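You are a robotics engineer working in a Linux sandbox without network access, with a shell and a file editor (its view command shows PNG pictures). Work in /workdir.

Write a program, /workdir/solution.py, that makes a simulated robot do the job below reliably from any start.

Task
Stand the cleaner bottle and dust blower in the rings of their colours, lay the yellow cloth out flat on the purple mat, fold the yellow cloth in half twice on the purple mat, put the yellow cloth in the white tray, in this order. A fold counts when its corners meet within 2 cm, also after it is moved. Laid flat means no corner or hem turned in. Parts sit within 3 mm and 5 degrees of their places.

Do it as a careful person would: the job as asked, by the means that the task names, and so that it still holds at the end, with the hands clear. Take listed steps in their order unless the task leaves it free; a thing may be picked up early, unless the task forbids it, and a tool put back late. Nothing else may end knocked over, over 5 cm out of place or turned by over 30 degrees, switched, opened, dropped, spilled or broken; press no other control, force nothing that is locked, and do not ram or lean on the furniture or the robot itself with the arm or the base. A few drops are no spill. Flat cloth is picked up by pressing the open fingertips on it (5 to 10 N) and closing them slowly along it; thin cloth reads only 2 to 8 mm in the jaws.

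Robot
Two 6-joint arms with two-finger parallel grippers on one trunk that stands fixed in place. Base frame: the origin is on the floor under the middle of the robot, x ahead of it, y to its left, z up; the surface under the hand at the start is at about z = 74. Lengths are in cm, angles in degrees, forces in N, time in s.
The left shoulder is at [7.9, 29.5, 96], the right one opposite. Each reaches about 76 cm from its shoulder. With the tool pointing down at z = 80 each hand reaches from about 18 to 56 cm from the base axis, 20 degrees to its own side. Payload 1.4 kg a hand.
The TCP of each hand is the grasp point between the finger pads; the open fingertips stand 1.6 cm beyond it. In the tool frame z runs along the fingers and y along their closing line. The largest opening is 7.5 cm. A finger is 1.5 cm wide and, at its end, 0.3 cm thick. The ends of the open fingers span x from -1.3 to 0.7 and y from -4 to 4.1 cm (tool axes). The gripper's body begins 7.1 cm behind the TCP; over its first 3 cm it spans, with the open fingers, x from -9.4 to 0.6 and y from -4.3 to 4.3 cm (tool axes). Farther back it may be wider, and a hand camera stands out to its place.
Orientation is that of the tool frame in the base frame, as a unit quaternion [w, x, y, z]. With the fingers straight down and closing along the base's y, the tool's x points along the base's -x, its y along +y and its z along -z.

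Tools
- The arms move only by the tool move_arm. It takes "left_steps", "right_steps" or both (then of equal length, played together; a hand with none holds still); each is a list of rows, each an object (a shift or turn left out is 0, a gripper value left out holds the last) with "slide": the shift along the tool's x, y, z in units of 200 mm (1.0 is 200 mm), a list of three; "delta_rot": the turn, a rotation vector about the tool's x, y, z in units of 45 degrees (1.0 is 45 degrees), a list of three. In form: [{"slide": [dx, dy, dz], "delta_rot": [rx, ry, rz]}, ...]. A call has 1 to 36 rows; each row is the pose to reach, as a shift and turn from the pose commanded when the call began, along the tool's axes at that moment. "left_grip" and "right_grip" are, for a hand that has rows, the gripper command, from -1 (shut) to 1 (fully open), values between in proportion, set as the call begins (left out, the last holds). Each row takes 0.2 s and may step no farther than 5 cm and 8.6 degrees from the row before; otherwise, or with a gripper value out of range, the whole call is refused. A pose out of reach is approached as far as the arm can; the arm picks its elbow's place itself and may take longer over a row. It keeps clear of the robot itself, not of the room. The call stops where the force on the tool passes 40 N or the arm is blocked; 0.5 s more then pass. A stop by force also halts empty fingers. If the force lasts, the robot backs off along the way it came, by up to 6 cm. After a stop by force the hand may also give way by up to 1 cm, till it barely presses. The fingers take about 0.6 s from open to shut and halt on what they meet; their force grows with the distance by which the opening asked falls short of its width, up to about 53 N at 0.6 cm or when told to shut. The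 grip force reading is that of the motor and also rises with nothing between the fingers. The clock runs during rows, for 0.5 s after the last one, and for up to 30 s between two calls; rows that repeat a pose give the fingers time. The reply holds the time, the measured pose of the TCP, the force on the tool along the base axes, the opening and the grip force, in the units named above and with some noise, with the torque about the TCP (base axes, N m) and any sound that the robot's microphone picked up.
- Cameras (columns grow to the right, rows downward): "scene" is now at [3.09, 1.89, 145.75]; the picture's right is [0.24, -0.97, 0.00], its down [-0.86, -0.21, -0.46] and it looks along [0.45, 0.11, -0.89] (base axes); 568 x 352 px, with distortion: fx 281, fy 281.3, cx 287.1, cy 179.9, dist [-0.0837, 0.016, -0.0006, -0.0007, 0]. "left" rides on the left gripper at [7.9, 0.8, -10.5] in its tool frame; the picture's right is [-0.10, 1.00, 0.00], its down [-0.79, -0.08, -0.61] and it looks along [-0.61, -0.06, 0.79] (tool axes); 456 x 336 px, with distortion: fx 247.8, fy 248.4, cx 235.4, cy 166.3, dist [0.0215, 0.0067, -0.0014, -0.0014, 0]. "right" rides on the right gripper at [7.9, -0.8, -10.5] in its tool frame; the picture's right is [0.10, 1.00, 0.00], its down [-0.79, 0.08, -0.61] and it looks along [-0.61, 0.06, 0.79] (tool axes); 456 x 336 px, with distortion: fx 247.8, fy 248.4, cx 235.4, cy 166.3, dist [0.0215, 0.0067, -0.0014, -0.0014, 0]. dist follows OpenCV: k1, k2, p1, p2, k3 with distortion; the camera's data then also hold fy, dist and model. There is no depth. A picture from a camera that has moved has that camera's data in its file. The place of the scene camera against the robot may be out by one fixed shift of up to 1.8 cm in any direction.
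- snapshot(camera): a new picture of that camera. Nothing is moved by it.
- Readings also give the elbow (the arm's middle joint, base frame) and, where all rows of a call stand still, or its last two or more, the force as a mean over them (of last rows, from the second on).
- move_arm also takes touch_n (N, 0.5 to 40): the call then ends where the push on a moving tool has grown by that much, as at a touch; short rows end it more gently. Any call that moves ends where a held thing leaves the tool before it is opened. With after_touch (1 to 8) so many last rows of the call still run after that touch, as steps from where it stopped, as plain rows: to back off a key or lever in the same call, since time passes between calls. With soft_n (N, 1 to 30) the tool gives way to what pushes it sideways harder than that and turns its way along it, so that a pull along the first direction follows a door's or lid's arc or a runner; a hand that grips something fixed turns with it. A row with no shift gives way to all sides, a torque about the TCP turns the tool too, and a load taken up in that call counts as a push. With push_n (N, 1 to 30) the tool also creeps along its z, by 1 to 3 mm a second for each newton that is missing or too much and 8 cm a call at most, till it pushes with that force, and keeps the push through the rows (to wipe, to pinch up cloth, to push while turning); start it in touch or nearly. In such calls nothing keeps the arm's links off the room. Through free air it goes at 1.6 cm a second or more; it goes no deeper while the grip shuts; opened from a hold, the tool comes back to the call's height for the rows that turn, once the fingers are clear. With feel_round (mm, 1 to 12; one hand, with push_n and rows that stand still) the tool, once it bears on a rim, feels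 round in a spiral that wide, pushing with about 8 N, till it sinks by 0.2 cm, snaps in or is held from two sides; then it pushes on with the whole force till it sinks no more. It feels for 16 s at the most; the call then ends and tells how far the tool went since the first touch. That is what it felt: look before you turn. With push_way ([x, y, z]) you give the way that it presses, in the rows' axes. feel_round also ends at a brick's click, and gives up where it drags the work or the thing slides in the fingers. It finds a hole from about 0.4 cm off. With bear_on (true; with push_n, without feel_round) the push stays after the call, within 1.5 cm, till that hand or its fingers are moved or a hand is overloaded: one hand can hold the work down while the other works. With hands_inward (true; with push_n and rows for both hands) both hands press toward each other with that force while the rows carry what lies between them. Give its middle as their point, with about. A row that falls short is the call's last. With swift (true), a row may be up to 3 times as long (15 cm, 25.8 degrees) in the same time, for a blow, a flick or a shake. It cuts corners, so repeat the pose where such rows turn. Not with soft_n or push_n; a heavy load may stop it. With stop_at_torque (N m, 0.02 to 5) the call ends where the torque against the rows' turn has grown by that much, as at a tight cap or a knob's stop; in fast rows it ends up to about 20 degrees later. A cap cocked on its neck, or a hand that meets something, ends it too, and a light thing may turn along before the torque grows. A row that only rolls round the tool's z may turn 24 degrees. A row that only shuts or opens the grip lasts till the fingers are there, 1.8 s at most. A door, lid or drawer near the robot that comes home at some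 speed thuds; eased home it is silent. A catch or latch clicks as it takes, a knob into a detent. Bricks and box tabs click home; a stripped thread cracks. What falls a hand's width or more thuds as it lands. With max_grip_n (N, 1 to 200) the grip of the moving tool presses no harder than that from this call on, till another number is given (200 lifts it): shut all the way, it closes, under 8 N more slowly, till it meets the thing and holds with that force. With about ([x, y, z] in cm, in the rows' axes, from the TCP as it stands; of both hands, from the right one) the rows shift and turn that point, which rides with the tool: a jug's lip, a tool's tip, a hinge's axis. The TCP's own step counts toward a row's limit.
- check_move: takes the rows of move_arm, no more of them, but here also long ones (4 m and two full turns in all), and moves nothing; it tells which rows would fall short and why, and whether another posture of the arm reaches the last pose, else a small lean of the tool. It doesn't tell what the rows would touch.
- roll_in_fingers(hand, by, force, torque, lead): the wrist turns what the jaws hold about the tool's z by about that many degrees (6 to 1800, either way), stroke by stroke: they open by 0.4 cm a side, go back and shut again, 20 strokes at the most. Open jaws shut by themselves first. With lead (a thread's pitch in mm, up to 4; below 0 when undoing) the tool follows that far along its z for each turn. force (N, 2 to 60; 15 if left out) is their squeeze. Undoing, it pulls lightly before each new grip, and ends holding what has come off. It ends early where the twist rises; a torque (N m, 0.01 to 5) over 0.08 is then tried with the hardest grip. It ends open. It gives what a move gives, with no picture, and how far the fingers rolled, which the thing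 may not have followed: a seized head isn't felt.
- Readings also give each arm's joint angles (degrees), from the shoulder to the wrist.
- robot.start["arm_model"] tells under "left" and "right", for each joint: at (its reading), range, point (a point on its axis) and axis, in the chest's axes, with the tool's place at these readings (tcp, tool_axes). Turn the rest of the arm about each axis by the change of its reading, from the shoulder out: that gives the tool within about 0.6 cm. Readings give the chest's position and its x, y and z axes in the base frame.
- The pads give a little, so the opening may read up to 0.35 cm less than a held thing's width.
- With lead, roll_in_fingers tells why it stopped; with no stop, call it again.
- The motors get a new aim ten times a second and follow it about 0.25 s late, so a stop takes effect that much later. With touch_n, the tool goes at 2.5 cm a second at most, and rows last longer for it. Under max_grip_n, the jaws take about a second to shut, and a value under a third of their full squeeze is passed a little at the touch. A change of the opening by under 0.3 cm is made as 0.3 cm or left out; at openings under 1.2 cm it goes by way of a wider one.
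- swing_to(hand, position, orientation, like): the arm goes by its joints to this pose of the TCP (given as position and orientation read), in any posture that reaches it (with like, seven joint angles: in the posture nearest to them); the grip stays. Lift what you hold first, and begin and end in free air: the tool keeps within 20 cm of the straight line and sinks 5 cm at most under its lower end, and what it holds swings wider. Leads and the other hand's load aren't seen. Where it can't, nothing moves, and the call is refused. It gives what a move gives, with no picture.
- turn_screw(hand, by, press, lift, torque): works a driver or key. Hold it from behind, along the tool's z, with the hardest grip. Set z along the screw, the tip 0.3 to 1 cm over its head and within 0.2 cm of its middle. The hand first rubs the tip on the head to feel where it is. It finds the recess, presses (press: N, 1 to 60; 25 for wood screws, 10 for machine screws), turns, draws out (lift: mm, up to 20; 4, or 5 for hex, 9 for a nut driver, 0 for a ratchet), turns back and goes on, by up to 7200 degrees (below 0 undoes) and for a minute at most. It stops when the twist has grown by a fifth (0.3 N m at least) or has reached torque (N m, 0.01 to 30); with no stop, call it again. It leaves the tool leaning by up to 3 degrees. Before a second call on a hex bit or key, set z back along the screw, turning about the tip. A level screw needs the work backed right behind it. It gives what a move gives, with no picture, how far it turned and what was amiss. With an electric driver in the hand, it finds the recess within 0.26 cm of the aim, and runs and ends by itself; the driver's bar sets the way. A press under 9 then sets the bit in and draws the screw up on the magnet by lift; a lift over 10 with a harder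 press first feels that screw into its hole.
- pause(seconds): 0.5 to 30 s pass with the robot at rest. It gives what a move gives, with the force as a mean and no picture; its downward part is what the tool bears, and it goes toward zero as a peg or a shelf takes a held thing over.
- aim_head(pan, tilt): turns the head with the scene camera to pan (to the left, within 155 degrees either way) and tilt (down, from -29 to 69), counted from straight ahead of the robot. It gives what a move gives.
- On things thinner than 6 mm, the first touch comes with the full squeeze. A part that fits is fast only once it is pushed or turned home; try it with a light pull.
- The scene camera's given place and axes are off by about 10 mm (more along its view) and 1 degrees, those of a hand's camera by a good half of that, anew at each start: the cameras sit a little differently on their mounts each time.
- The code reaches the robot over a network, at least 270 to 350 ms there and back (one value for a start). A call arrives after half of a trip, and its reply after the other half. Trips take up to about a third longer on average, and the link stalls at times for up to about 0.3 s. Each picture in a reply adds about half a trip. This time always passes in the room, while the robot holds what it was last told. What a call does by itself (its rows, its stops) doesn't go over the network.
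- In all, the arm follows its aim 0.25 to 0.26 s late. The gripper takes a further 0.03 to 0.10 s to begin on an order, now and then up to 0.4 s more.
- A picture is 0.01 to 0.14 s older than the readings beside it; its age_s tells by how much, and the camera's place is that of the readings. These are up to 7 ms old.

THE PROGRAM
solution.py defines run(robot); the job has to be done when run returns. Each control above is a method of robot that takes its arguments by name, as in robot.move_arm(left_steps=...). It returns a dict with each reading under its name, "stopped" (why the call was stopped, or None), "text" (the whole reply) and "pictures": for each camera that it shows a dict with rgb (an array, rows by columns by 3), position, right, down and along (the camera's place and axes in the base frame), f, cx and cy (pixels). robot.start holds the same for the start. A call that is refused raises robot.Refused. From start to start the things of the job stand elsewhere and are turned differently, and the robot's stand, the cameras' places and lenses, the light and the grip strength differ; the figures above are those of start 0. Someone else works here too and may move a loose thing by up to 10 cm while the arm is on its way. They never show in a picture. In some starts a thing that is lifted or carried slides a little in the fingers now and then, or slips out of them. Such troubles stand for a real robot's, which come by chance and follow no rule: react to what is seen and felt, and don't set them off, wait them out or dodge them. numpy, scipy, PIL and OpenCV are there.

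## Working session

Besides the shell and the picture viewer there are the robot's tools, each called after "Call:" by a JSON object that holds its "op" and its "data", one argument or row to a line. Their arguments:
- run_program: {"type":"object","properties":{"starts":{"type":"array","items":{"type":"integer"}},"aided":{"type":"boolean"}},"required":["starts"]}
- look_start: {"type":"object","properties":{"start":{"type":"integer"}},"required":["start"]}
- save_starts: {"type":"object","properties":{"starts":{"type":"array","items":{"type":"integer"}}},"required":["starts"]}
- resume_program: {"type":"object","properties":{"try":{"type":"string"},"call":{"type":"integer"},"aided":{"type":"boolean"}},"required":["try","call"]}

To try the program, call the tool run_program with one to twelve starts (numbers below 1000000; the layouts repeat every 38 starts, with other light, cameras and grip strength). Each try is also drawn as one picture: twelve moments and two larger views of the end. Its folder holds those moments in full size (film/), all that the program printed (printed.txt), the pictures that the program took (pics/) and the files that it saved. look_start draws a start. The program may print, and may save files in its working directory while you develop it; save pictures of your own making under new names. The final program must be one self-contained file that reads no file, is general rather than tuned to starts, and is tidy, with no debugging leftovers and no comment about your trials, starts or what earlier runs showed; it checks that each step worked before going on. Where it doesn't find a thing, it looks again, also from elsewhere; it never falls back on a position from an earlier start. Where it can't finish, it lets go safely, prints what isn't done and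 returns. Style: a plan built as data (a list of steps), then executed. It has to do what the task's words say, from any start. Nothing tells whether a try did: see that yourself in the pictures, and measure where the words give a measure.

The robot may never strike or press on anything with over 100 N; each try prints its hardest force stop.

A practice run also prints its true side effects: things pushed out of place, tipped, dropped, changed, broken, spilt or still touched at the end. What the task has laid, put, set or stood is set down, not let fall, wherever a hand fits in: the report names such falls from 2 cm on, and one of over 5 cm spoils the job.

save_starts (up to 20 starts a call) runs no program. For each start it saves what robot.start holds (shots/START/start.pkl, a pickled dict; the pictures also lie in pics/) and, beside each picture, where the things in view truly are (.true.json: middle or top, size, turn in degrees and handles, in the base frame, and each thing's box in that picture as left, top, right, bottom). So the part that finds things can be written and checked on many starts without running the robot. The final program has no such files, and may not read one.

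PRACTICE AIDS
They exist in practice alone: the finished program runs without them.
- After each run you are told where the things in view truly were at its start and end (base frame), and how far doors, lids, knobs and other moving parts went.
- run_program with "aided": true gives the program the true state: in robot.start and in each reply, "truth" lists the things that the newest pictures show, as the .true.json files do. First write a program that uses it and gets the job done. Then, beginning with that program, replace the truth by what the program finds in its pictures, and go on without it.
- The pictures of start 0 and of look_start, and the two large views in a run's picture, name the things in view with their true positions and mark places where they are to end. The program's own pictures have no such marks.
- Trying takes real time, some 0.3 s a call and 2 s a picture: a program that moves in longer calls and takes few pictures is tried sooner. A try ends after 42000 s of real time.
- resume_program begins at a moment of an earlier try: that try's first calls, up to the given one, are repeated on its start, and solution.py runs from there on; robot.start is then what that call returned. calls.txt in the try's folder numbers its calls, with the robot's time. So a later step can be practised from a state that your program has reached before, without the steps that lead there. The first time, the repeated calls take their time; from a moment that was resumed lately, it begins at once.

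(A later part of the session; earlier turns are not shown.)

```bash
cd /workdir && cat src/50_sheet.py src/60_job.py
```

```text
# ---------------------------------------------------------------- the cloth in a picture

SIDE = 35.4
DIAGONAL = SIDE * math.sqrt(2)


def own_fingers(view):
    """Mask of what a hand's own fingers and body hide from its camera."""
    mask = np.zeros(view.hue.shape, np.uint8)
    if view.name in HANDS:
        finger = np.array([(x, view.gap / 2 + y, z) for z, xs, ys in ((TIP, (-0.8, 0.7), (0, 0.4)), (-7, (-9.4, 0.7), (0, 2.4)))
                           for x in xs for y in ys])
        body = np.array([(x, y, z) for x in (-9.4, 0.7) for y in (-6.2, 6.2) for z in (-6.8, -9)])
        for part in (finger, finger * [1, -1, 1], body):
            pixels = view.project(view.hand_pose[0] + part @ view.hand_pose[1].T)
            cv2.fillConvexPoly(mask, cv2.convexHull(np.clip(pixels, -2000, 2000).astype(np.int32)), 1)
    return cv2.dilate(mask, np.ones((13, 13)))


class Sheet:
    """The outline of the cloth on the table, anticlockwise, as one picture shows it."""

    SPACING = 0.25

    def __init__(self, view, survey, height=0.2):
        pixels = np.argwhere(view.colour("yellow"))[:, ::-1]
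        x, y = survey.to_mat(view.on_plane(pixels, survey.table)).T
        mask = np.zeros(view.hue.shape, np.uint8)
        mask[pixels[:, 1], pixels[:, 0]] = (np.abs(x) < MAT[0] / 2 + 0.5) & (np.abs(y) < 53)
        patches = outlines(cv2.morphologyEx(mask, cv2.MORPH_OPEN, np.ones((3, 3))), 150)
        if not patches:
            raise Setback("the yellow cloth is not in sight")
        patches.sort(key=lambda outline: -cv2.contourArea(outline.astype(np.float32)))
        patches = [self.traced(view, pixels, survey.table + height) for pixels in patches]
        self.points, self.sure = patches[0][:, :2], patches[0][:, 2] > 0.99
        self.share = cv2.contourArea(self.points.astype(np.float32)) / SIDE ** 2
        self.borders = np.vstack([np.c_[rows[:, :2], -outward(rows[:, :2]), rows[:, 3]][rows[:, 2] > 0.99] for rows in patches])

    def traced(self, view, pixels, z):
        """Evenly spaced points of an outline, with whether each is a true edge and whether the mat lies beyond it."""
        normals = outward(pixels, 2)
        pixels = steepest(view.smooth @ np.float32([0.5, 0.5, -1]), pixels, -normals, 2)[0]
        sure = view.shows(pixels, 4) & (sample(own_fingers(view), pixels) == 0)
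        rows = np.c_[view.on_plane(pixels, z)[:, :2].clip(-150, 150), sure, sample(view.colour("purple"), pixels + 4 * normals)]
        if cv2.contourArea(rows[:, :2].astype(np.float32), True) < 0:
            rows = rows[::-1]
        along = np.cumsum(length(rows[:, :2] - np.roll(rows[:, :2], 1, 0)))
        return np.array([np.interp(np.arange(0, along[-1], self.SPACING), along, column, period=along[-1]) for column in rows.T]).T

    def extreme(self, way, near=None, within=5.0):
        """Index of the point that lies farthest along a way, of all or of those near a place."""
        reach = self.points @ way
        if near is None:
            return reach.argmax()
        close = (length(self.points - near) < within) & self.sure
        index = np.where(close, reach, -np.inf).argmax()
        if not close[np.arange(index - 2, index + 3) % len(close)].all():
            raise Setback("the yellow cloth is not where it was seen")
        return index

    def hems(self, index, span=4.0):
        """The directions in which the outline leaves one of its points."""
        steps = round(span / self.SPACING)
        return [unit(self.points[(index + way * steps) % len(self.points)] - self.points[index]) for way in (1, -1)]

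    def corner(self, index):
        """A point of the outline, the way into the cloth from it and its inner angle."""
        ahead, back = self.hems(index)
        angle = (bearing(back) - bearing(ahead)) % 360
        return self.points[index], heading(bearing(ahead) + angle / 2), angle

    def tips(self):
        """Indices of the points that stand out, the sharpest first."""
        found = []
        for index in sorted({self.extreme(heading(way)) for way in range(0, 360, 15)}, key=lambda k: max(self.corner(k)[2], 60)):
            if self.sure[index] and all(length(self.points[index] - self.points[known]) > 3 for known in found):
                found.append(index)
        return found

    def bulge(self, first, last):
        """How far the outline from one point on to another strays from their chord."""
        points = self.points[np.arange(first, first + (last - first) % len(self.points) + 1) % len(self.points)]
        return np.abs((points - points[0]) @ left_of(unit(points[-1] - points[0]))).max()

    def edge_offset(self, place, inward, reach, on_mat=False):
        """How far inward of a place the edge runs that has the cloth on that side."""
        across, along = ((self.borders[:, :2] - place) @ np.c_[inward, left_of(inward)]).T
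        near = (np.abs(across) < reach) & (np.abs(along) < 1.6) & (self.borders[:, 2:4] @ inward > 0.8)
        near &= self.borders[:, 4] >= 0.5 * on_mat
        if near.sum() < 4:
            raise Setback("the yellow cloth is not where it was seen")
        return np.median(across[near])

    def corner_near(self, place, hems, reach, on_mat=False):
        """The corner near a place from which the outline leaves along two hems, taken anticlockwise."""
        normals = np.array([left_of(hems[0]), -left_of(hems[1])])
        for far, within in ((2.5 + reach / 2, reach), (2.5, 1.2)):
            place = place + np.linalg.solve(normals, [self.edge_offset(place + far * hem, normal, within, on_mat)
                                                      for hem, normal in zip(hems, normals)])
        return place


class Quad:
    """The four straight edges that fit an outline best."""

    def __init__(self, sheet, yaw):
        box = cv2.boxPoints(cv2.minAreaRect(sheet.points.astype(np.float32)))
        yaw += wrap(bearing(box[1] - box[0]) - yaw, 90)
        tips = sheet.points[[sheet.extreme(heading(yaw + way)) for way in (-135, -45, 45, 135)]]
        normals, offsets = [], []
        for a, b in zip(tips, np.roll(tips, -1, 0)):
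            along, across = ((sheet.points - a) @ np.c_[unit(b - a), left_of(unit(b - a))]).T
            points = np.vstack([a, b, sheet.points[(np.abs(across) < 2.5) & (along > 1) & (along < length(b - a) - 1)]])
            line = cv2.fitLine(points.astype(np.float32), cv2.DIST_L1, 0, 0.01, 0.01).ravel().astype(float)
            normals.append(left_of(line[:2]) * np.sign(line[:2] @ (b - a)))
            offsets.append(normals[-1] @ line[2:])
        normals, offsets = np.array(normals), np.array(offsets)
        # Anticlockwise from the near right corner; the sides are the right, far, left and near one.
        self.corners = np.array([np.linalg.lstsq(normals[[k - 1, k]], offsets[[k - 1, k]], rcond=None)[0] for k in range(4)])
        self.sides = length(np.roll(self.corners, -1, 0) - self.corners)
        self.middle = self.corners.mean(0)
        self.left = unit(self.corners[2:].sum(0) - self.corners[:2].sum(0))
        self.ahead = -left_of(self.left)
        self.ragged = np.abs((sheet.points @ normals.T - offsets).min(1)).max()
        self.blunt = max(length(sheet.points - corner).min() for corner in self.corners)

    def hems(self, k):
        return unit(self.corners[[(k + 1) % 4, k - 1]] - self.corners[k])

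    def measures(self, depth, width, leeway):
        """Whether its sides are as long as given."""
        return np.abs(self.sides - [depth, width, depth, width]).max() < leeway


# ---------------------------------------------------------------- the job

# Poses for the survey: distance from the arm's base, bearing from the mat's middle, height, turn, lean.
LOOKS = [(30, 0, 27, 0, 15), (33, -16, 22, 60, 10), (40, 0, 29, 35, 35), (41, 8, 21, 75, 5), (50, 0, 22, 0, 30),
         (41, -8, 21, -75, 5), (40, 0, 29, -35, 35), (33, 16, 22, -60, 10), (26, 0, 21, 0, -8)]

PLATE = np.array([17.5, 42.0, 88.0])            # how far the robot's own plate reaches ahead, aside and up
ARMS_APART = 3.5                                # the robot keeps its arms this far from each other


def box_distance(beyond):
    """Distance from a box, given how far points lie beyond its faces."""
    return length(np.maximum(beyond, 0)) + np.minimum(beyond.max(-1), 0)


class Worker:
    """Moves and looks that every step of the job needs."""

    def __init__(self, robot):
        self.rig = Rig(robot)
        self.arms = self.rig.arms
        self.survey = Survey(self.rig)
        self.poses = {}         # where the bottle and the blower were last seen
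        self.tray = None        # its middle and turn

    @property
    def table(self):
        return self.survey.table

    def parked(self, hand):
        way = self.survey.mat_yaw + (42 if hand == "left" else -12)
        return at(self.arms[hand].linkage.base + 17 * heading(way), self.table + 26), facing(way)

    def park(self, *hands):
        ways = {hand: self.route(hand, self.parked(hand)) for hand in hands or HANDS
                if length(self.arms[hand].pose[0] - self.parked(hand)[0]) > 2}
        if ways:
            self.rig.move(ways, opening=JAWS)

    def in_tray(self, spot, height=TRAY_FLOOR):
        return at(self.tray[0] + turn([0, 0, self.tray[1]])[:2, :2] @ spot, self.table + height)

    def free_space(self, points, ignore):
        """Distance of each point from all on and round the table that a hand must not hit."""
        height = points[:, 2] - self.table
        x, y = self.survey.to_mat(points).T
        gaps = [MAT[0] / 2 - x, y + 52,
                box_distance(np.c_[points[:, 0], np.abs(points[:, 1]), points[:, 2]] - PLATE)]
        gaps += [box_distance(np.c_[length(points[:, :2] - arm.linkage.base) - 7, points[:, 2] - 104]) for arm in self.arms.values()]
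        if self.tray:
            x, y = ((points[:, :2] - self.tray[0]) @ turn([0, 0, self.tray[1]])[:2, :2]).T
            rim = box_distance(np.abs(np.c_[x, y]) - TRAY / 2)
            walls = np.minimum(np.abs(rim), np.maximum(np.abs(x - 8.6), rim))
            gaps.append(box_distance(np.c_[walls - 0.3, height - TRAY_RIM - 0.8]))
        for thing, (base, frame) in self.poses.items():
            if thing is not ignore:
                local = (points - base) @ frame
                gaps.append(box_distance(np.c_[length(local[:, :2]) - thing.radius, local[:, 2] - thing.height, -local[:, 2]]))
        return np.min(gaps, 0)

    def margin(self, hand, poses, ignore=None, load=None):
        """The least room, in cm, that the hand and the joints have at these poses; a load is a thing and its hold."""
        balls = [hand_balls()]
        if load:
            ignore, (base, frame) = load
            balls.append([(*(base + frame[:, 2] * level), ignore.radius) for level in np.arange(1.5, ignore.height - 1, 2.5)])
        balls = np.vstack(balls)
        points = np.vstack([position + balls[:, :3] @ axes.T for position, axes in poses])
        may_touch = np.tile(balls[:, 2] > -3, len(poses))
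        gaps = np.minimum(self.free_space(points, ignore), points[:, 2] - self.table + 2.5 * may_touch)
        arm, neighbour = self.arms[hand], self.arms[other(hand)]
        beside = neighbour.balls(neighbour.goal)
        return min((gaps - np.tile(balls[:, 3], len(poses))).min(),
                   *(min(arm.slack(pose) / 4, room_between(arm.balls(pose), beside) - ARMS_APART) for pose in poses))

    def route(self, hand, goal, load=None):
        """Way points to a pose: straight if that is clear, else over or round what stands in the way."""
        arm = self.arms[hand]
        start = arm.goal
        joints = [arm.linkage.inverse(*pose) for pose in (start, goal)]
        side = at(unit(left_of(goal[0][:2] - start[0][:2])), 0)
        enough = min(2.5, self.margin(hand, [start, goal], load=load) - 0.1)
        tried = []
        for rise, aside in [(None, 0), (0, 0), (4, 0), (0, 7), (0, -7), (8, 0), (0, 13), (0, -13), (12, 0), (6, 10), (6, -10)]:
            way = []
            for share in (0.12, 0.5, 0.88):
                position = between(start, goal, share)[0] + side * aside * math.sin(math.pi * share) ** 0.5
                if rise is not None:
                    position[2] = max(start[0][2], goal[0][2]) + rise
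                way.append((position, arm.linkage.forward(joints[0] + (joints[1] - joints[0]) * share)[1]))
            way.append(goal)
            tried.append((self.margin(hand, [row[0] for row in in_steps([start], zip(way), 3, 20)], load=load), way))
            if tried[-1][0] >= enough:
                return way
        return max(tried, key=lambda entry: entry[0])[1]

    def travel(self, hand, goal, load=None, **options):
        return self.rig.move({hand: self.route(hand, goal, load)}, **options)

    def tips(self, hand):
        """Where the fingertips of a hand were last sent, with the tool's axes."""
        position, axes = self.arms[hand].goal
        return position + TIP * axes[:, 2], axes

    def reaching(self, hand, tips):
        """The tool's pose for given fingertips, with the fingers pitched outward as far as the arm's reach demands."""
        arm = self.arms[hand]
        hinge = at(heading(arm.bearing_to(tips[0]) - 90), 0)
        tried = []
        for pitch in range(95):
            axes = turn(hinge * pitch) @ tips[1]
            pose = tips[0] - TIP * axes[:, 2], axes
            tried.append((arm.slack(pose), pose))
            if tried[-1][0] > 7:
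                break
        return max(tried, key=lambda entry: entry[0])[1]

    def sweep(self, ways, step=2.2, **options):
        """Moves the fingertips of the hands through their way points at an even pace."""
        rows = in_steps([self.tips(hand) for hand in ways], zip(*ways.values()), step, 6)
        ways = {hand: [self.reaching(hand, tips) for tips in way] for hand, way in zip(ways, zip(*rows))}
        return self.rig.move(ways, step=4.5, **options)

    def find_mat(self):
        view = self.survey.view("scene", self.rig.robot.start["pictures"]["scene"])
        for pan in (None, 0, -40, 40):
            if pan is not None:
                self.rig.call("aim_head", pan=pan, tilt=58)
                view = self.survey.look("scene")
            if self.survey.find_mat(view):
                return
        raise Trouble("the purple mat is not in sight")

    def calibrate(self):
        survey = self.survey
        self.find_mat()
        self.park()
        self.rig.call("aim_head", pan=bearing(survey.from_mat([0, 3])), tilt=60)
        view = survey.look("scene")
        survey.find_mat(view)
        survey.add(view)
        for hand, arm in self.arms.items():
            views = []
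            for reach, swing, height, twist, lean in LOOKS:
                way = arm.bearing_to(survey.mat_middle) + swing
                pose = at(arm.linkage.base + reach * heading(way), self.table + height), facing(way + twist, lean)
                if arm.slack(pose) > 2:
                    self.rig.move({hand: pose}, hold=1)
                    views.append(survey.look(hand))
                    survey.add(views[-1])
            survey.add_fingers(views)
            self.park(hand)
        if survey.solve() > 1.5:
            raise Trouble("the cameras do not agree on the mat's place")

    def overview(self):
        """A picture of the bench with both arms out of the way."""
        self.park()
        return self.survey.look("scene")

    def locate_tray(self, view):
        near = self.tray or (self.survey.from_mat([-14, 36]), self.survey.mat_yaw)
        score, middle, yaw = find_tray(view, self.table, *near)
        if score > 0.09:
            self.tray = middle, yaw
        return score > 0.09
```

```bash
cd /workdir && cat src/70_stand.py
```

```text
class Stander:
    """Stands the bottle and the blower in their rings."""

    def __init__(self, worker):
        self.worker = worker
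        self.rig, self.survey, self.poses = worker.rig, worker.survey, worker.poses

    def on_bench(self, point):
        x, y = self.survey.to_mat(point)
        return abs(x) < MAT[0] / 2 + 1 and abs(y) < 56

    def ring_spot(self, thing):
        return self.worker.in_tray(RING_SPOTS[thing])

    def spot_in(self, view, thing):
        """Looks for a thing all over one picture and notes its pose."""
        RINGS[thing].blot(view, (self.ring_spot(thing), np.eye(3)), 1.0)
        score, pose = thing.find(view, self.worker.table, self.on_bench)
        if score < 0.18:
            return False
        standing = pose[1][2, 2] > 0.5
        self.poses[thing] = thing.fit(view, pose, [1, 1, 0.2, 0.5, 0.5, 0.5] if standing else [1, 1, 0.6, 6, 6, 10])[1]
        return True

    def locate(self, thing):
        """Finds the tray and both things; for the one wanted, with the hands' cameras too if need be."""
        worker = self.worker
        view = worker.overview()
        if not worker.locate_tray(view) and not worker.tray:
            raise Trouble("the tray is not in sight")
        seen = {each: self.spot_in(view, each) for each in RINGS}
        if seen[thing]:
            return
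        for hand, arm in worker.arms.items():
            for reach, twist in ((30, 0), (30, 50), (42, 85), (30, -50), (42, -85)):
                way = arm.bearing_to(self.survey.mat_middle)
                worker.travel(hand, (at(arm.linkage.base + reach * heading(way), worker.table + 22), facing(way + twist, 5)))
                if self.spot_in(self.survey.look(hand), thing):
                    return
            worker.park(hand)
        raise Trouble(f"the {thing.name} is not in sight")

    @staticmethod
    def way_in(grasp):
        """The far and the near pose on the way to a grasp, then the grasp."""
        return [shifted(grasp, grasp[1] @ back) for back in ([3.5, 0, -13], [2, 0, -4], [0, 0, 0])]

    @staticmethod
    def upright(hold, spot, yaw):
        """The tool's pose that stands a held thing on a spot."""
        axis = hold[1][:, 2]
        axes = facing(yaw, math.degrees(math.atan2(-axis[0], -axis[2])))
        axes = turn(np.degrees(np.cross(axes @ axis, UP))) @ axes
        return spot - axes @ hold[0], axes

    def best_setting(self, hand, thing, hold, spot):
        """Merit and yaw of the best way to stand a held thing on a spot."""
        options = []
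        for twist in range(-90, 91, 15):
            yaw = self.worker.arms[hand].bearing_to(spot) + twist
            pose = self.upright(hold, spot, yaw)
            margin = self.worker.margin(hand, self.way_in(pose) + [shifted(pose, 5 * UP)], thing)
            options.append((min(margin, 1.5) - 0.008 * abs(twist), yaw))
        return max(options)

    def grasps(self, hand, thing):
        """Ways to take a thing where it is, the best first: merit, the tool's pose and the hold that it gives."""
        base, frame = self.poses[thing]
        axis = frame[:, 2]
        point = base + axis * GRIP_LEVEL[thing]
        if axis[2] > 0.9:
            way = self.worker.arms[hand].bearing_to(point)
            styles = [(way + twist, lean, 0.008 * abs(twist) + 0.02 * abs(lean - 22))
                      for lean in (14, 22, 32, 44, 56, 64, 72) for twist in range(-90, 91, 15)]
        else:
            styles = [(bearing(axis) + twist, lean, 0) for twist in (0, 180) for lean in (-33, -22, -10, 10, 25, 35, 44)]
        options = []
        for yaw, lean, cost in styles:
            grasp = point, facing(yaw, lean)
            margin = self.worker.margin(hand, self.way_in(grasp) + [shifted(grasp, 5 * UP)], thing)
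            options.append((min(margin, 1.5) - cost, grasp, ((base - point) @ grasp[1], grasp[1].T @ frame)))
        return sorted(options, key=lambda option: -option[0])

    def free_spots(self, thing):
        """Places on the mat where a thing can be put down for a new grasp, those near its ring first."""
        spots = at(self.survey.from_mat(grid(18, 6) - [4, 0]), self.worker.table)
        spots = spots[self.worker.free_space(spots + 3 * UP, thing) > 8]
        return spots[np.argsort(length(spots - self.ring_spot(thing)))][::2]

    def plan(self, thing):
        """Hand, grasp and the spot to stand the thing on: None for its ring, if one grasp allows that."""
        options = {}
        for hand in HANDS:
            for merit, grasp, hold in self.grasps(hand, thing):
                if merit > -1.3:
                    options.setdefault((hand, round(math.atan2(hold[1][0, 2], hold[1][2, 2]), 1)), (merit, grasp, hold))
        standing = self.poses[thing][1][2, 2] > 0.9
        for spot in [None] * int(standing) + list(self.free_spots(thing)):
            plans = []
            for (hand, _), (merit, grasp, hold) in options.items():
                setting = self.best_setting(hand, thing, hold, self.ring_spot(thing) if spot is None else spot)[0]
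                if setting > -0.3:
                    plans.append((merit + setting, hand, grasp, spot))
            if plans:
                return max(plans, key=lambda plan: plan[0])[1:]
        return None

    def lay_anew(self, thing):
        """Lays a fallen thing down where a hand can take it so as to stand it up."""
        merit, grasp, hand = max(((*self.grasps(hand, thing)[0][:2], hand) for hand in HANDS), key=lambda option: option[0])
        if merit < -1.3:
            raise Trouble(f"no hand gets at the {thing.name}")
        hold = self.pick(hand, thing, grasp)
        if hold is None:
            return
        for spot in self.free_spots(thing)[::-1]:
            for twist in (80, -80, 120, -120, 40, -40, 0):
                pose = spot + thing.radius * UP, turn([0, 0, twist]) @ grasp[1]
                if self.worker.margin(hand, self.way_in(pose), load=(thing, hold)) > 1:
                    self.poses[thing] = pose[0] + pose[1] @ hold[0], pose[1] @ hold[1]
                    if self.plan(thing):
                        self.worker.travel(hand, shifted(pose, 4 * UP), (thing, hold), step=2.5)
                        self.rig.move({hand: shifted(pose, -0.3 * UP)}, step=0.5, touch_n=7)
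                        return self.let_go(hand)
        self.rig.move({hand: grasp}, step=0.5, touch_n=7)
        self.let_go(hand)
        raise Trouble(f"the {thing.name} cannot be stood up")

    def pick(self, hand, thing, grasp):
        """Goes to a thing, looking again on the way, and grips it; gives the hold, or None if that failed."""
        worker, arm = self.worker, self.worker.arms[hand]
        if not worker.travel(hand, self.way_in(grasp)[0], opening=JAWS, hold=1):
            return None
        standing = self.poses[thing][1][2, 2] > 0.9
        spread = [1, 1, 0.25, 1, 1, 1] if standing else [1, 1, 0.6, 6, 6, 10]
        for stage in (1, 2, 3):
            view = self.survey.look(hand)
            score, pose = thing.search(view, self.poses[thing], 3 if stage == 1 else 0.9, 0.3)
            share, pose = thing.fit(view, pose, spread)
            point = pose[0] + pose[1][:, 2] * GRIP_LEVEL[thing]
            if score < 0.2 or share < 0.4 or length(point - grasp[0]) > (4, 1.5, 1)[stage - 1]:
                self.rig.move({hand: self.way_in(grasp)[0]})
                return None
            self.poses[thing] = pose
            twist = 0 if standing else wrap(bearing(pose[1][:, 2]) - bearing(grasp[1][:, 1]) - 90, 180)
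            grasp = point, turn([0, 0, twist]) @ grasp[1]
            if not self.rig.move({hand: self.way_in(grasp)[min(stage, 2)]}, step=2, hold=1, exact=stage > 1):
                self.rig.move({hand: self.way_in(grasp)[0]})
                return None
        position, axes = arm.pose
        hold = (pose[0] - position) @ axes * [1, 0, 1], axes.T @ pose[1]
        self.rig.grip([hand], 0, max_grip_n=20)
        self.rig.grip([hand], 0)
        if not (self.holding(hand) and self.rig.move({hand: shifted(arm.goal, 5 * UP)}, step=1.5)):
            self.let_go(hand)
            return None
        return hold

    def holding(self, hand):
        return 2.5 < self.worker.arms[hand].gap < 5.4

    def let_go(self, hand):
        self.rig.grip([hand], JAWS)
        self.rig.move({hand: self.way_in(self.worker.arms[hand].goal)[1::-1]}, step=2, hold=1)

    def see_hold(self, hand, view, thing, hold):
        """The hold as a picture shows it; the thing may have slid or turned between the fingers."""
        position, axes = self.worker.arms[hand].pose

        def turned(roll, pitch):
            change = axes @ turn([0, pitch, 0]) @ turn([roll, 0, 0])
            return position + change @ hold[0], change @ hold[1]

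        roll = max(range(-20, 21, 2), key=lambda angle: thing.likeness(view, turned(angle, 0))[0] * (1 if angle else 1.2))
        guesses, slides = [], np.arange(-1, 4.1, 0.5)
        for pitch in range(-40, 41, 8):
            pose = turned(roll, pitch)
            scores = thing.likeness(view, pose, -slides[:, None] * pose[1][:, 2])
            guesses += [(score * (1 if pitch or slide else 1.3) - 0.002 * abs(pitch), shifted(pose, -slide * pose[1][:, 2]))
                        for score, slide in zip(scores, slides)]
        fits = [(0.25, turned(roll, 0))]
        for favour, pose in ((0.1, turned(roll, 0)), (-0.05, max(guesses, key=lambda guess: guess[0])[1])):
            along = np.c_[np.cross(axes[:, 1], pose[1][:, 2]), axes[:, 1], pose[1][:, 2]]
            share, pose = thing.fit(view, pose, [0.1, 0.15, 0.4, 4 if roll else 1.5, 3, 1], along, SQUEEZED[thing])
            fits.append((share + favour, pose))
        pose = max(fits, key=lambda fit: fit[0])[1]
        return (pose[0] - position) @ axes, axes.T @ pose[1]

    def held_pose(self, hand, hold):
        position, axes = self.worker.arms[hand].pose
        return position + axes @ hold[0], axes @ hold[1]

    def lower(self, hand, hold, spot, yaw):
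        """Lowers the held thing till it bears on something; gives how high its foot is then over the spot."""
        for touch in (5, 7, 8, 9):
            before = self.held_pose(hand, hold)[0][2]
            self.rig.move({hand: self.upright(hold, spot - 0.9 * UP, yaw)}, step=0.4, exact=touch == 5, touch_n=touch)
            height = self.held_pose(hand, hold)[0][2]
            if (touch > 5 and before - height < 0.25) or height < spot[2] + 0.3 or not self.holding(hand):
                break
        return height - spot[2]

    def set_down(self, hand, thing, hold, spot):
        """Stands the held thing on the mat."""
        yaw = self.best_setting(hand, thing, hold, spot)[1]
        lift = max(0, self.worker.table + 14 - self.worker.arms[hand].goal[0][2])
        self.worker.travel(hand, shifted(self.worker.arms[hand].goal, lift * UP), (thing, hold), step=2.5)
        for height in (5, 1.5):
            if self.holding(hand):
                self.worker.travel(hand, self.upright(hold, spot + height * UP, yaw), (thing, hold), step=2.5, hold=1)
                hold = self.see_hold(hand, self.survey.look(hand), thing, hold)
        if self.holding(hand):
            self.lower(hand, hold, spot, yaw)
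        self.let_go(hand)

    def beside_ring(self, hand, thing, hold, yaw):
        """Poses with the held thing next to its ring, those first from which the camera sees all of the ring."""
        spot, options = self.ring_spot(thing), []
        ring = spot + at([(RINGS[thing].radius + 1) * heading(way) for way in range(0, 360, 45)], 1)
        for side in (-9, -6, 6, 9):
            for dip in (0, 15, 30, 45):
                for back in (2.5, 6, 10, 14):
                    shift = at(side * heading(yaw + 90) - back * heading(yaw), max(RINGS[thing].height, 2.6) + 1.8)
                    position, axes = self.upright(hold, spot + shift, yaw)
                    pose = position, axes @ turn([0, dip, 0])
                    eye = position + pose[1] @ self.survey.mounts[hand][0]
                    x, _, z = (spot - eye) @ pose[1]
                    hidden = thing.hides((position + pose[1] @ hold[0], pose[1] @ hold[1]), ring, eye, reach=28).mean()
                    margin = self.worker.margin(hand, [pose], load=(thing, hold))
                    options.append((min(margin, 1) + min(-x / z - 0.27, 0) * 10 - 2 * hidden -
                                    0.01 * dip - 0.03 * back - 0.03 * abs(side), pose))
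        return [pose for _, pose in sorted(options, key=lambda option: -option[0])]

    def see_ring(self, hand, thing, hold):
        """The hold and the ring's place from one picture; the latter is None if the ring is not there."""
        view = self.survey.look(hand)
        hold = self.see_hold(hand, view, thing, hold)
        ring, held = RINGS[thing], self.held_pose(hand, hold)
        thing.blot(view, held)
        score, pose = ring.search(view, (self.ring_spot(thing), np.eye(3)), 3, 0.3)
        fits = [ring.fit(view, shifted(pose, shift * view.axes[:, 1] * [1, 1, 0]), [1, 1, 0.25, 0.3, 0.3, 0.3], cover=(thing, held))
                for shift in (0, -0.5, 0.5)]
        share, pose = max(fits, key=lambda fit: fit[0])
        return hold, pose[0] if share > 0.6 and score > 0.4 else None

    def line_up(self, hand, thing, hold, spot, yaw):
        """The ring's place, corrected sideways by a picture with the held thing over it."""
        view, held, along = self.survey.look(hand), self.held_pose(hand, hold), turn([0, 0, yaw])
        share, pose = RINGS[thing].fit(view, (spot, np.eye(3)), [0.03, 0.3, 0.03, 0.1, 0.1, 0.1], along, cover=(thing, held))
        return pose[0] if share > 0.4 else spot

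    def insert(self, hand, thing, hold):
        """Carries the held thing to its ring and lowers it in; gives whether it stands there, and the hold."""
        worker, rim, unseen = self.worker, RINGS[thing].height, 0
        for nudge in [(0, 0), (0, 0), (0.4, 0), (-0.4, 0), (0, 0.4), (0, -0.4), (0.75, 0), (-0.75, 0)]:
            yaw = self.best_setting(hand, thing, hold, self.ring_spot(thing))[1]
            worker.travel(hand, self.beside_ring(hand, thing, hold, yaw)[unseen], (thing, hold), step=2.5, hold=1)
            if not self.holding(hand):
                break
            hold, spot = self.see_ring(hand, thing, hold)
            if spot is None:
                worker.locate_tray(self.survey.look("scene"))
                unseen += 1
                continue
            merit, yaw = self.best_setting(hand, thing, hold, spot)
            if merit < -0.7:
                break
            self.rig.move({hand: self.upright(hold, spot + (rim + 2.2) * UP, yaw)}, step=1.5, exact=True)
            self.rig.move({hand: self.upright(hold, spot + (rim + 1.4) * UP, yaw)}, step=0.5, hold=1, exact=True)
            spot = self.line_up(hand, thing, hold, spot, yaw) + turn([0, 0, yaw]) @ at(nudge, 0)
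            self.rig.move({hand: self.upright(hold, spot + (rim + 0.6) * UP, yaw)}, step=0.5, hold=1, exact=True)
            if self.holding(hand) and self.lower(hand, hold, spot, yaw) < 0.7 and self.holding(hand):
                self.poses[thing] = spot, np.eye(3)
                return True, hold
            if not self.holding(hand):
                break
            clear = spot[2] + rim + 2 - self.held_pose(hand, hold)[0][2]
            self.rig.move({hand: shifted(worker.arms[hand].goal, max(clear, 1.5) * UP)}, step=1)
        return False, hold

    def stands(self, view, thing, spot, leeway):
        """Whether a picture shows the thing upright on a spot."""
        score, pose = thing.search(view, (spot, np.eye(3)), 2.4, 0.3)
        pose = thing.fit(view, pose, [1, 1, 0.2, 0.5, 0.5, 0.5], cover=(RINGS[thing], (spot, np.eye(3))))[1]
        return score > 0.18 and length(pose[0][:2] - spot[:2]) < leeway

    def stand(self, thing):
        for _ in range(10):
            self.locate(thing)
            plan = self.plan(thing)
            if plan is None:
                self.lay_anew(thing)
                continue
            hand, grasp, spot = plan
            hold = self.pick(hand, thing, grasp)
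            if hold is None:
                continue
            seated, hold = self.insert(hand, thing, hold) if spot is None else (False, hold)
            if seated:
                self.let_go(hand)
                spot = self.poses[thing][0]
                if self.stands(self.survey.look(hand), thing, spot, 1.0) or self.stands(self.worker.overview(), thing, spot, 1.0):
                    return
            elif self.holding(hand):
                spots = self.free_spots(thing) if spot is None else [spot]
                self.set_down(hand, thing, hold, max(spots, key=lambda s: min(self.best_setting(hand, thing, hold, s)[0], 1)))
            else:
                self.let_go(hand)
        raise Trouble(f"the {thing.name} does not stand in its ring")
```

```bash
cd /workdir && cat src/80_cloth.py
```

```text
# ---------------------------------------------------------------- handling the cloth

SIGN = {"left": 1, "right": -1}
PINCH = 4.0             # the opening from which the cloth is pinched up
EDGE_DEPTH = 1.45       # from a hem to the middle of a pinch that has one finger beyond the hem
TIP_DEPTH = 2.8         # from a tip to the middle of a pinch that has both fingers on the cloth
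INSET = 1.6             # along a hem, from its end to a pinch
EMPTY = 0.08            # the opening under which the jaws hold nothing


class Draper:
    """Pinches up the cloth, carries it over the mat and lets go of it."""

    def __init__(self, worker):
        self.worker = worker
        self.rig, self.survey, self.arms = worker.rig, worker.survey, worker.arms
        self.held = set()

    def survey_bench(self):
        """Looks at the cloth and chooses the line along which it is laid: before the robot, on the mat, clear of the tray."""
        view = self.worker.overview()
        self.worker.locate_tray(view)
        x, y = self.survey.to_mat(np.mean([arm.linkage.base for arm in self.arms.values()], 0))
        tray = self.survey.to_mat(self.worker.tray[0])[1] - TRAY[1] / 2
        middle = min(np.clip(y, -4.5, 2), tray - SIDE / 2 - 2)
        self.origin = np.array([x - 6, middle])
        self.near, self.wall, self.tray_side = -MAT[0] / 2 - self.origin[0], -52 - middle, tray - middle
        return Sheet(view, self.survey)

    def spot(self, ahead, aside):
        return self.survey.from_mat(self.origin + [ahead, aside])

    def on_bench(self, point):
        return self.survey.to_mat(point) - self.origin

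    def on_mat(self, points):
        return bool(np.all(np.abs(self.survey.to_mat(points)) < MAT / 2))

    def above(self, point, height, axes):
        """Fingertips at a height over a point."""
        return at(point, self.worker.table + height), axes

    def tips(self, hand, ahead, aside, height, yaw, lean=8.0):
        """Fingertips over a spot of the bench; the yaw counts from its forward way and is kept within the wrist's range."""
        spot = self.spot(ahead, aside)
        way = self.arms[hand].bearing_to(spot)
        return self.above(spot, height, facing(way + np.clip(wrap(self.survey.mat_yaw + yaw - way), -105, 105), lean))

    def touching(self, point, axes, height):
        """The tool's pose that has the fingertips at a height over a point."""
        return at(point, self.worker.table + height) - TIP * axes[:, 2], axes

    def place_of(self, hand):
        return self.worker.tips(hand)[0][:2]

    def height(self, hand):
        position, axes = self.arms[hand].pose
        return position[2] + TIP * axes[2, 2] - self.worker.table

    def sheet(self, camera="scene", height=0.2):
        return Sheet(self.survey.look(camera), self.survey, height)

    def postures(self, hand, point, ridge, lean=8, twists=(0, 15, -15, 30, -30), both_ways=True):
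        """Ways to pinch at a point so that the pinched ridge runs along a way, the best first: merit and the tool's axes."""
        options = []
        for yaw in (0, 180)[:1 + both_ways]:
            for twist in twists:
                for tilt in {lean, -20, -8, 0, 16, 24, 31, 38, 44}:
                    axes = facing(bearing(ridge) + yaw + twist, tilt)
                    margin = self.worker.margin(hand, [self.touching(point, axes, height) for height in (0, 7)])
                    options.append((min(margin, 1.5) - 0.03 * abs(twist) - 0.01 * abs(tilt - lean) - 0.001 * yaw, axes))
        return sorted(options, key=lambda option: -option[0])

    def pair_postures(self, points, ridges, **wishes):
        """Merit and axes of the best way for both hands to pinch at once."""
        options = [[(merit, axes, self.arms[hand].balls(self.touching(points[hand], axes, 0)))
                    for merit, axes in self.postures(hand, points[hand], ridges[hand], **wishes)[:14]] for hand in HANDS]
        pairs = [((a[0], b[0], min(room_between(a[2], b[2]) - ARMS_APART, 1.5)), a[1], b[1]) for a in options[0] for b in options[1]]
        merits, *axes = max(pairs, key=lambda pair: 2 * min(pair[0]) + sum(pair[0]))
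        return min(merits), dict(zip(HANDS, axes))

    def hover(self, hand, point, axes, height=6.0):
        """Brings the opened fingers over a point."""
        if not self.worker.travel(hand, self.touching(point, axes, height), opening=PINCH, hold=1, max_grip_n=200):
            raise Setback(f"the {hand} hand does not get at the yellow cloth")

    def bear_down(self, hands, force, shifts=None, **options):
        """Keeps the fingertips pressed on the table, at rest or while they slide."""
        down = unit(np.mean([self.arms[hand].told[1].T @ -UP for hand in hands], 0))
        self.rig.move({hand: shifted(self.arms[hand].goal, at(shifts[hand], 0) if shifts else 0) for hand in hands},
                      step=0.8, push_n=force, push_way=down.tolist(), **options)

    def settle(self, hands, force):
        """Lowers the fingertips till they bear on what is under them."""
        for _ in range(4):
            before = {hand: self.height(hand) for hand in hands}
            self.bear_down(hands, force, hold=3)
            if all(before[hand] - self.height(hand) < 0.3 for hand in hands):
                return

    def pinch(self, points, axes, tries=2):
        """Presses the open fingertips on the cloth and closes them along it; where that leaves them empty, harder."""
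        for force in (6, 10)[:tries]:
            for height, step in ((2.4, 2), (0.7, 0.8)):
                self.rig.move({hand: self.touching(points[hand], axes[hand], height) for hand in points}, step=step, exact=True)
            self.settle(points, force)
            self.bear_down(points, force, hold=7, opening=0)
            self.held.update(points)
            if not self.worker.sweep({hand: [self.above(self.place_of(hand), 1.8, axes[hand])] for hand in points}, step=1):
                self.rig.grip(points, 0)
            points = {hand: points[hand] for hand in points if self.arms[hand].gap < EMPTY}
            if not points:
                return
            self.held.difference_update(points)
            self.rig.grip(points, PINCH + 1)
        raise Setback("the fingers came up empty")

    def pinch_tip(self, hand, sheet, index):
        """Pinches a tip of the outline after a look at it from close by."""
        tip, inward, _ = sheet.corner(index)
        axes = self.postures(hand, tip + TIP_DEPTH * inward, inward)[0][1]
        self.hover(hand, tip + TIP_DEPTH * inward, axes)
        sheet = self.sheet(hand)
        tip, inward, _ = sheet.corner(sheet.extreme(-inward, tip))
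        self.pinch({hand: tip + TIP_DEPTH * inward}, {hand: axes})

    @staticmethod
    def hem_grips(corners, hems):
        """Where the hands pinch a hem that runs anticlockwise from the left one's corner, and the ways along it."""
        ridges = {"left": hems["left"][0], "right": hems["right"][1]}
        return {hand: corners[hand] + INSET * ridges[hand] + SIGN[hand] * EDGE_DEPTH * left_of(ridges[hand]) for hand in HANDS}, ridges

    def hem_postures(self, corners, hems):
        return self.pair_postures(*self.hem_grips(corners, hems), twists=(0, 12, -12), both_ways=False)

    def pinch_hem(self, corners, hems, tries=2):
        """Pinches both ends of a hem from its edge; gives the corners as the hands' cameras saw them."""
        points, axes = self.hem_grips(corners, hems)[0], self.hem_postures(corners, hems)[1]
        seen = {}
        for hand in HANDS:
            self.hover(hand, points[hand], axes[hand])
            seen[hand] = self.sheet(hand).corner_near(corners[hand], hems[hand], 2.5)
        self.pinch(self.hem_grips(seen, hems)[0], axes, tries)
        return seen

    def carry(self, ways, **options):
        if not self.worker.sweep(ways, **options) or any(self.arms[hand].gap < EMPTY for hand in self.held):
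            raise Setback("the yellow cloth did not come along")

    def rise(self, hands, height=8.0):
        self.held.difference_update(hands)
        self.worker.sweep({hand: [shifted(self.worker.tips(hand), up * UP) for up in (1.5, height)] for hand in hands})

    def lower(self, hands, height):
        self.worker.sweep({hand: [self.above(self.place_of(hand), height, self.worker.tips(hand)[1])] for hand in hands},
                          step=0.6, exact=True)

    def release(self, *hands):
        """Sets the fingertips on the table and opens them there, which spreads the pinched ridge."""
        self.lower(hands, -0.2)
        self.rig.grip(hands, PINCH)
        self.rise(hands)

    def put_down(self):
        """Lays down whatever the hands still hold, and gets them clear of it."""
        holding = [hand for hand in HANDS if hand in self.held and self.arms[hand].gap >= EMPTY]
        for hand in HANDS:
            if hand not in holding and length(self.arms[hand].pose[0] - self.worker.parked(hand)[0]) > 2:
                self.rig.grip([hand], PINCH)
                self.rise([hand], max(2, 10 - self.height(hand)))
                self.worker.park(hand)
        if holding:
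            middle = self.on_bench(np.mean([self.place_of(hand) for hand in holding], 0))
            shift = self.spot(*np.clip(middle, (32, self.wall + 28), (52, self.tray_side - 18))) - self.spot(*middle)
            self.worker.sweep({hand: [self.above(self.place_of(hand) + shift, height, self.worker.tips(hand)[1])
                                      for height in (max(self.height(hand), 7), 2)] for hand in holding})
            self.release(*holding)
        self.held.clear()

    def apart(self):
        return length(self.place_of("left") - self.place_of("right"))


class Spreader(Draper):
    """Lays the cloth out flat."""

    def trail(self):
        """Lets the cloth hang from the right hand and trails it over the bench; a corner ends farthest from the hand."""
        start = np.array([38.0, min(self.tray_side - 11, 17)])
        way = heading(-math.degrees(math.asin(min((start[1] - self.wall - 11) / 54, 1))))
        start[0] -= 14 * way[0]
        lifted = (self.on_bench(self.place_of("right")) + start) / 2
        self.carry({"right": [self.tips("right", *lifted, 36, 30), self.tips("right", *start, 52, 60)]}, step=2.8, hold=4)
        self.carry({"right": [self.tips("right", *(start + far * way), height, yaw)
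                              for far, height, yaw in ((1, 47, 60), (38, 8, 50), (54, 3, 45))]})

    def fetch(self, sheet, index):
        """Lifts the cloth with the left hand and lays it where the right one gets at it."""
        self.pinch_tip("left", sheet, index)
        here = self.on_bench(self.place_of("left"))
        self.carry({"left": [self.tips("left", *here, 20, -20), self.tips("left", 34, min(here[1], 12), 46, -30),
                             self.tips("left", 34, 6, 30, -30), self.tips("left", 36, -10, 3, -40)]})
        self.release("left")

    def reachable_tips(self, hand, sheet):
        return [index for index in sheet.tips() if self.postures(hand, *sheet.corner(index)[:2])[0][0] > 0.6]

    def carry_pair(self, stations, **options):
        """Carries the cloth between both hands; a station gives ahead, aside, height, their distance and their yaw inward."""
        self.carry({hand: [self.tips(hand, ahead, aside + sign * span / 2, height, -sign * yaw)
                           for ahead, aside, height, span, yaw in stations] for hand, sign in SIGN.items()}, **options)

    def middle(self):
        return self.on_bench((self.place_of("left") + self.place_of("right")) / 2)

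    def lay_forward(self, span):
        """Hangs the cloth up near the robot and lays it down away from it: its free hem ends near and clean."""
        near, aside = max(self.near + 2, 25), min(self.tray_side - 12 - span / 2, 0)
        half_way = (self.middle() + [near + 6, aside]) / 2
        self.carry_pair([(*half_way, 18, min(span, self.apart()) - 1, 45), (near + 3, aside, 39, span - 0.5, 45),
                         (near, aside, 37, span, 45)], hold=4)
        self.carry_pair([(near, aside, 34, span, 45), (near + 27, aside, 7, span, 30), (62, aside, 2, span, 10),
                         (63, aside, 1.5, span - 0.6, 10)])
        self.release(*HANDS)

    def lay_backward(self, span):
        """Hangs the cloth up far from the robot, lays it down toward it and strokes the held corners out."""
        end = max(self.near + 9, 33)
        half_way = (self.middle() + [58, 0]) / 2
        self.carry_pair([(*half_way, 20, span - 0.5, 90), (60, 0, 39, span, 90), (68, 0, 39, span, 90)], hold=4)
        self.carry_pair([(67, 0, 34, span, 90), (end + 8, 0, 6, span, 90), (end + 1, 0, 2.5, span, 90), (end, 0, 2, span - 0.4, 90)])
        self.lower(HANDS, 0.3)
        self.bear_down(HANDS, 5, hold=3)
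        stroke = {hand: self.spot(-6, 0.5 * sign) - self.spot(0, 0) for hand, sign in SIGN.items()}
        self.bear_down(HANDS, 5, stroke, hold=1, opening=PINCH)
        self.rise(HANDS)

    def open_out(self, sheet, attempt):
        """Gets a corner of the heap into the right hand, a shoulder into the left one, and lays the cloth down by them."""
        tips = self.reachable_tips("right", sheet)
        if not tips:
            tips = self.reachable_tips("left", sheet)
            if not tips:
                raise Setback("no hand gets at the yellow cloth")
            return self.fetch(sheet, tips[attempt % len(tips)])
        index = tips[attempt % len(tips)]
        for last in (False, True):
            self.pinch_tip("right", sheet, index)
            self.trail()
            sheet, held = self.sheet(), self.place_of("right")
            distances = length(sheet.points - held)
            index = distances.argmax()
            if last or distances[index] > DIAGONAL - 9:
                break
            self.release("right")
        options = []
        for side in (1, -1):
            way = side * left_of(unit(sheet.points[index] - held))
            shoulder = sheet.points[np.where((distances > 25) & (distances < SIDE), sheet.points @ way, -np.inf).argmax()]
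            along = unit(held - shoulder)
            point = shoulder - 2.4 * way + 1.5 * along
            merit, axes = self.postures("left", point, along)[0]
            options.append((min((shoulder - held) @ way, 10) + 3 * merit, point, axes))
        _, point, axes = max(options, key=lambda option: option[0])
        self.hover("left", point, axes)
        self.pinch({"left": point}, {"left": axes})
        self.lay_forward(self.apart())

    def hems_of(self, sheet):
        """Stretches of the outline that may be whole hems, the cleanest first: their flaw and the indices of their ends."""
        tips, found = sheet.tips(), []
        for first in tips:
            for last in tips:
                span = length(sheet.points[first] - sheet.points[last])
                if 24 < span < SIDE + 2 and sheet.bulge(first, last) < 6:
                    angles = sum(max(abs(sheet.corner(index)[2] - 95) - 15, 0) for index in (first, last))
                    found.append((max(SIDE - 2 - span, 0) + max(sheet.bulge(first, last) - 1.6, 0) + angles / 10, first, last))
        return sorted(found)

    def lay_by_clean_hem(self, sheet):
        """Lays the cloth down by a clean hem, if there is one that the hands can pinch from its edge."""
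        for flaw, *ends in self.hems_of(sheet):
            corners = dict(zip(HANDS, sheet.points[ends]))
            hems = {hand: sheet.hems(index, 6) for hand, index in zip(HANDS, ends)}
            if flaw < 1 and self.hem_postures(corners, hems)[0] > 0:
                self.pinch_hem(corners, hems)
                self.lay_backward(min(self.apart() + 2, SIDE - 2 * INSET))
                return True
        return False

    def lay_by_tips(self, sheet):
        """Lays the cloth down by the best two neighbouring tips that the hands get at."""
        options = []
        for flaw, *ends in self.hems_of(sheet)[:5]:
            ends.sort(key=lambda index: -self.on_bench(sheet.points[index])[1])
            tips, ridges, _ = (dict(zip(HANDS, values)) for values in zip(*map(sheet.corner, ends)))
            merit, axes = self.pair_postures({hand: tips[hand] + TIP_DEPTH * ridges[hand] for hand in HANDS}, ridges,
                                             twists=(0, 25, -25, 50, -50, 75, -75))
            if merit > -1:
                options.append((flaw - 2 * merit, tips, ridges, axes))
        if not options:
            return False
        _, tips, ridges, axes = min(options, key=lambda option: option[0])
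        points = {}
        for hand in HANDS:
            self.hover(hand, tips[hand] + TIP_DEPTH * ridges[hand], axes[hand])
            close = self.sheet(hand)
            points[hand] = close.points[close.extreme(-ridges[hand], tips[hand])] + TIP_DEPTH * ridges[hand]
        self.pinch(points, axes)
        self.lay_forward(min(self.apart() + 1, SIDE - 1.4 * TIP_DEPTH))
        return True

    def is_flat(self, sheet):
        """Whether the cloth lies flat on the mat, where it can be folded."""
        quad = Quad(sheet, self.survey.mat_yaw)
        ahead, aside = self.on_bench(quad.middle)
        return (quad.measures(SIDE, SIDE, 1.1) and quad.ragged < 1.0 and quad.blunt < 1.3 and self.on_mat(quad.corners) and
                40 < ahead < 51 and abs(aside) < 4 and abs(wrap(bearing(quad.ahead) - self.survey.mat_yaw)) < 12)

    def spread(self):
        heaps = 0
        for _ in range(14):
            try:
                sheet = self.survey_bench()
                if self.is_flat(sheet):
                    return
                if not (sheet.share > 0.6 and (self.lay_by_clean_hem(sheet) or self.lay_by_tips(sheet))):
                    heaps += 1
                    self.open_out(sheet, heaps - 1)
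            except Setback:
                self.put_down()
        raise Trouble("the yellow cloth does not lie flat")
```

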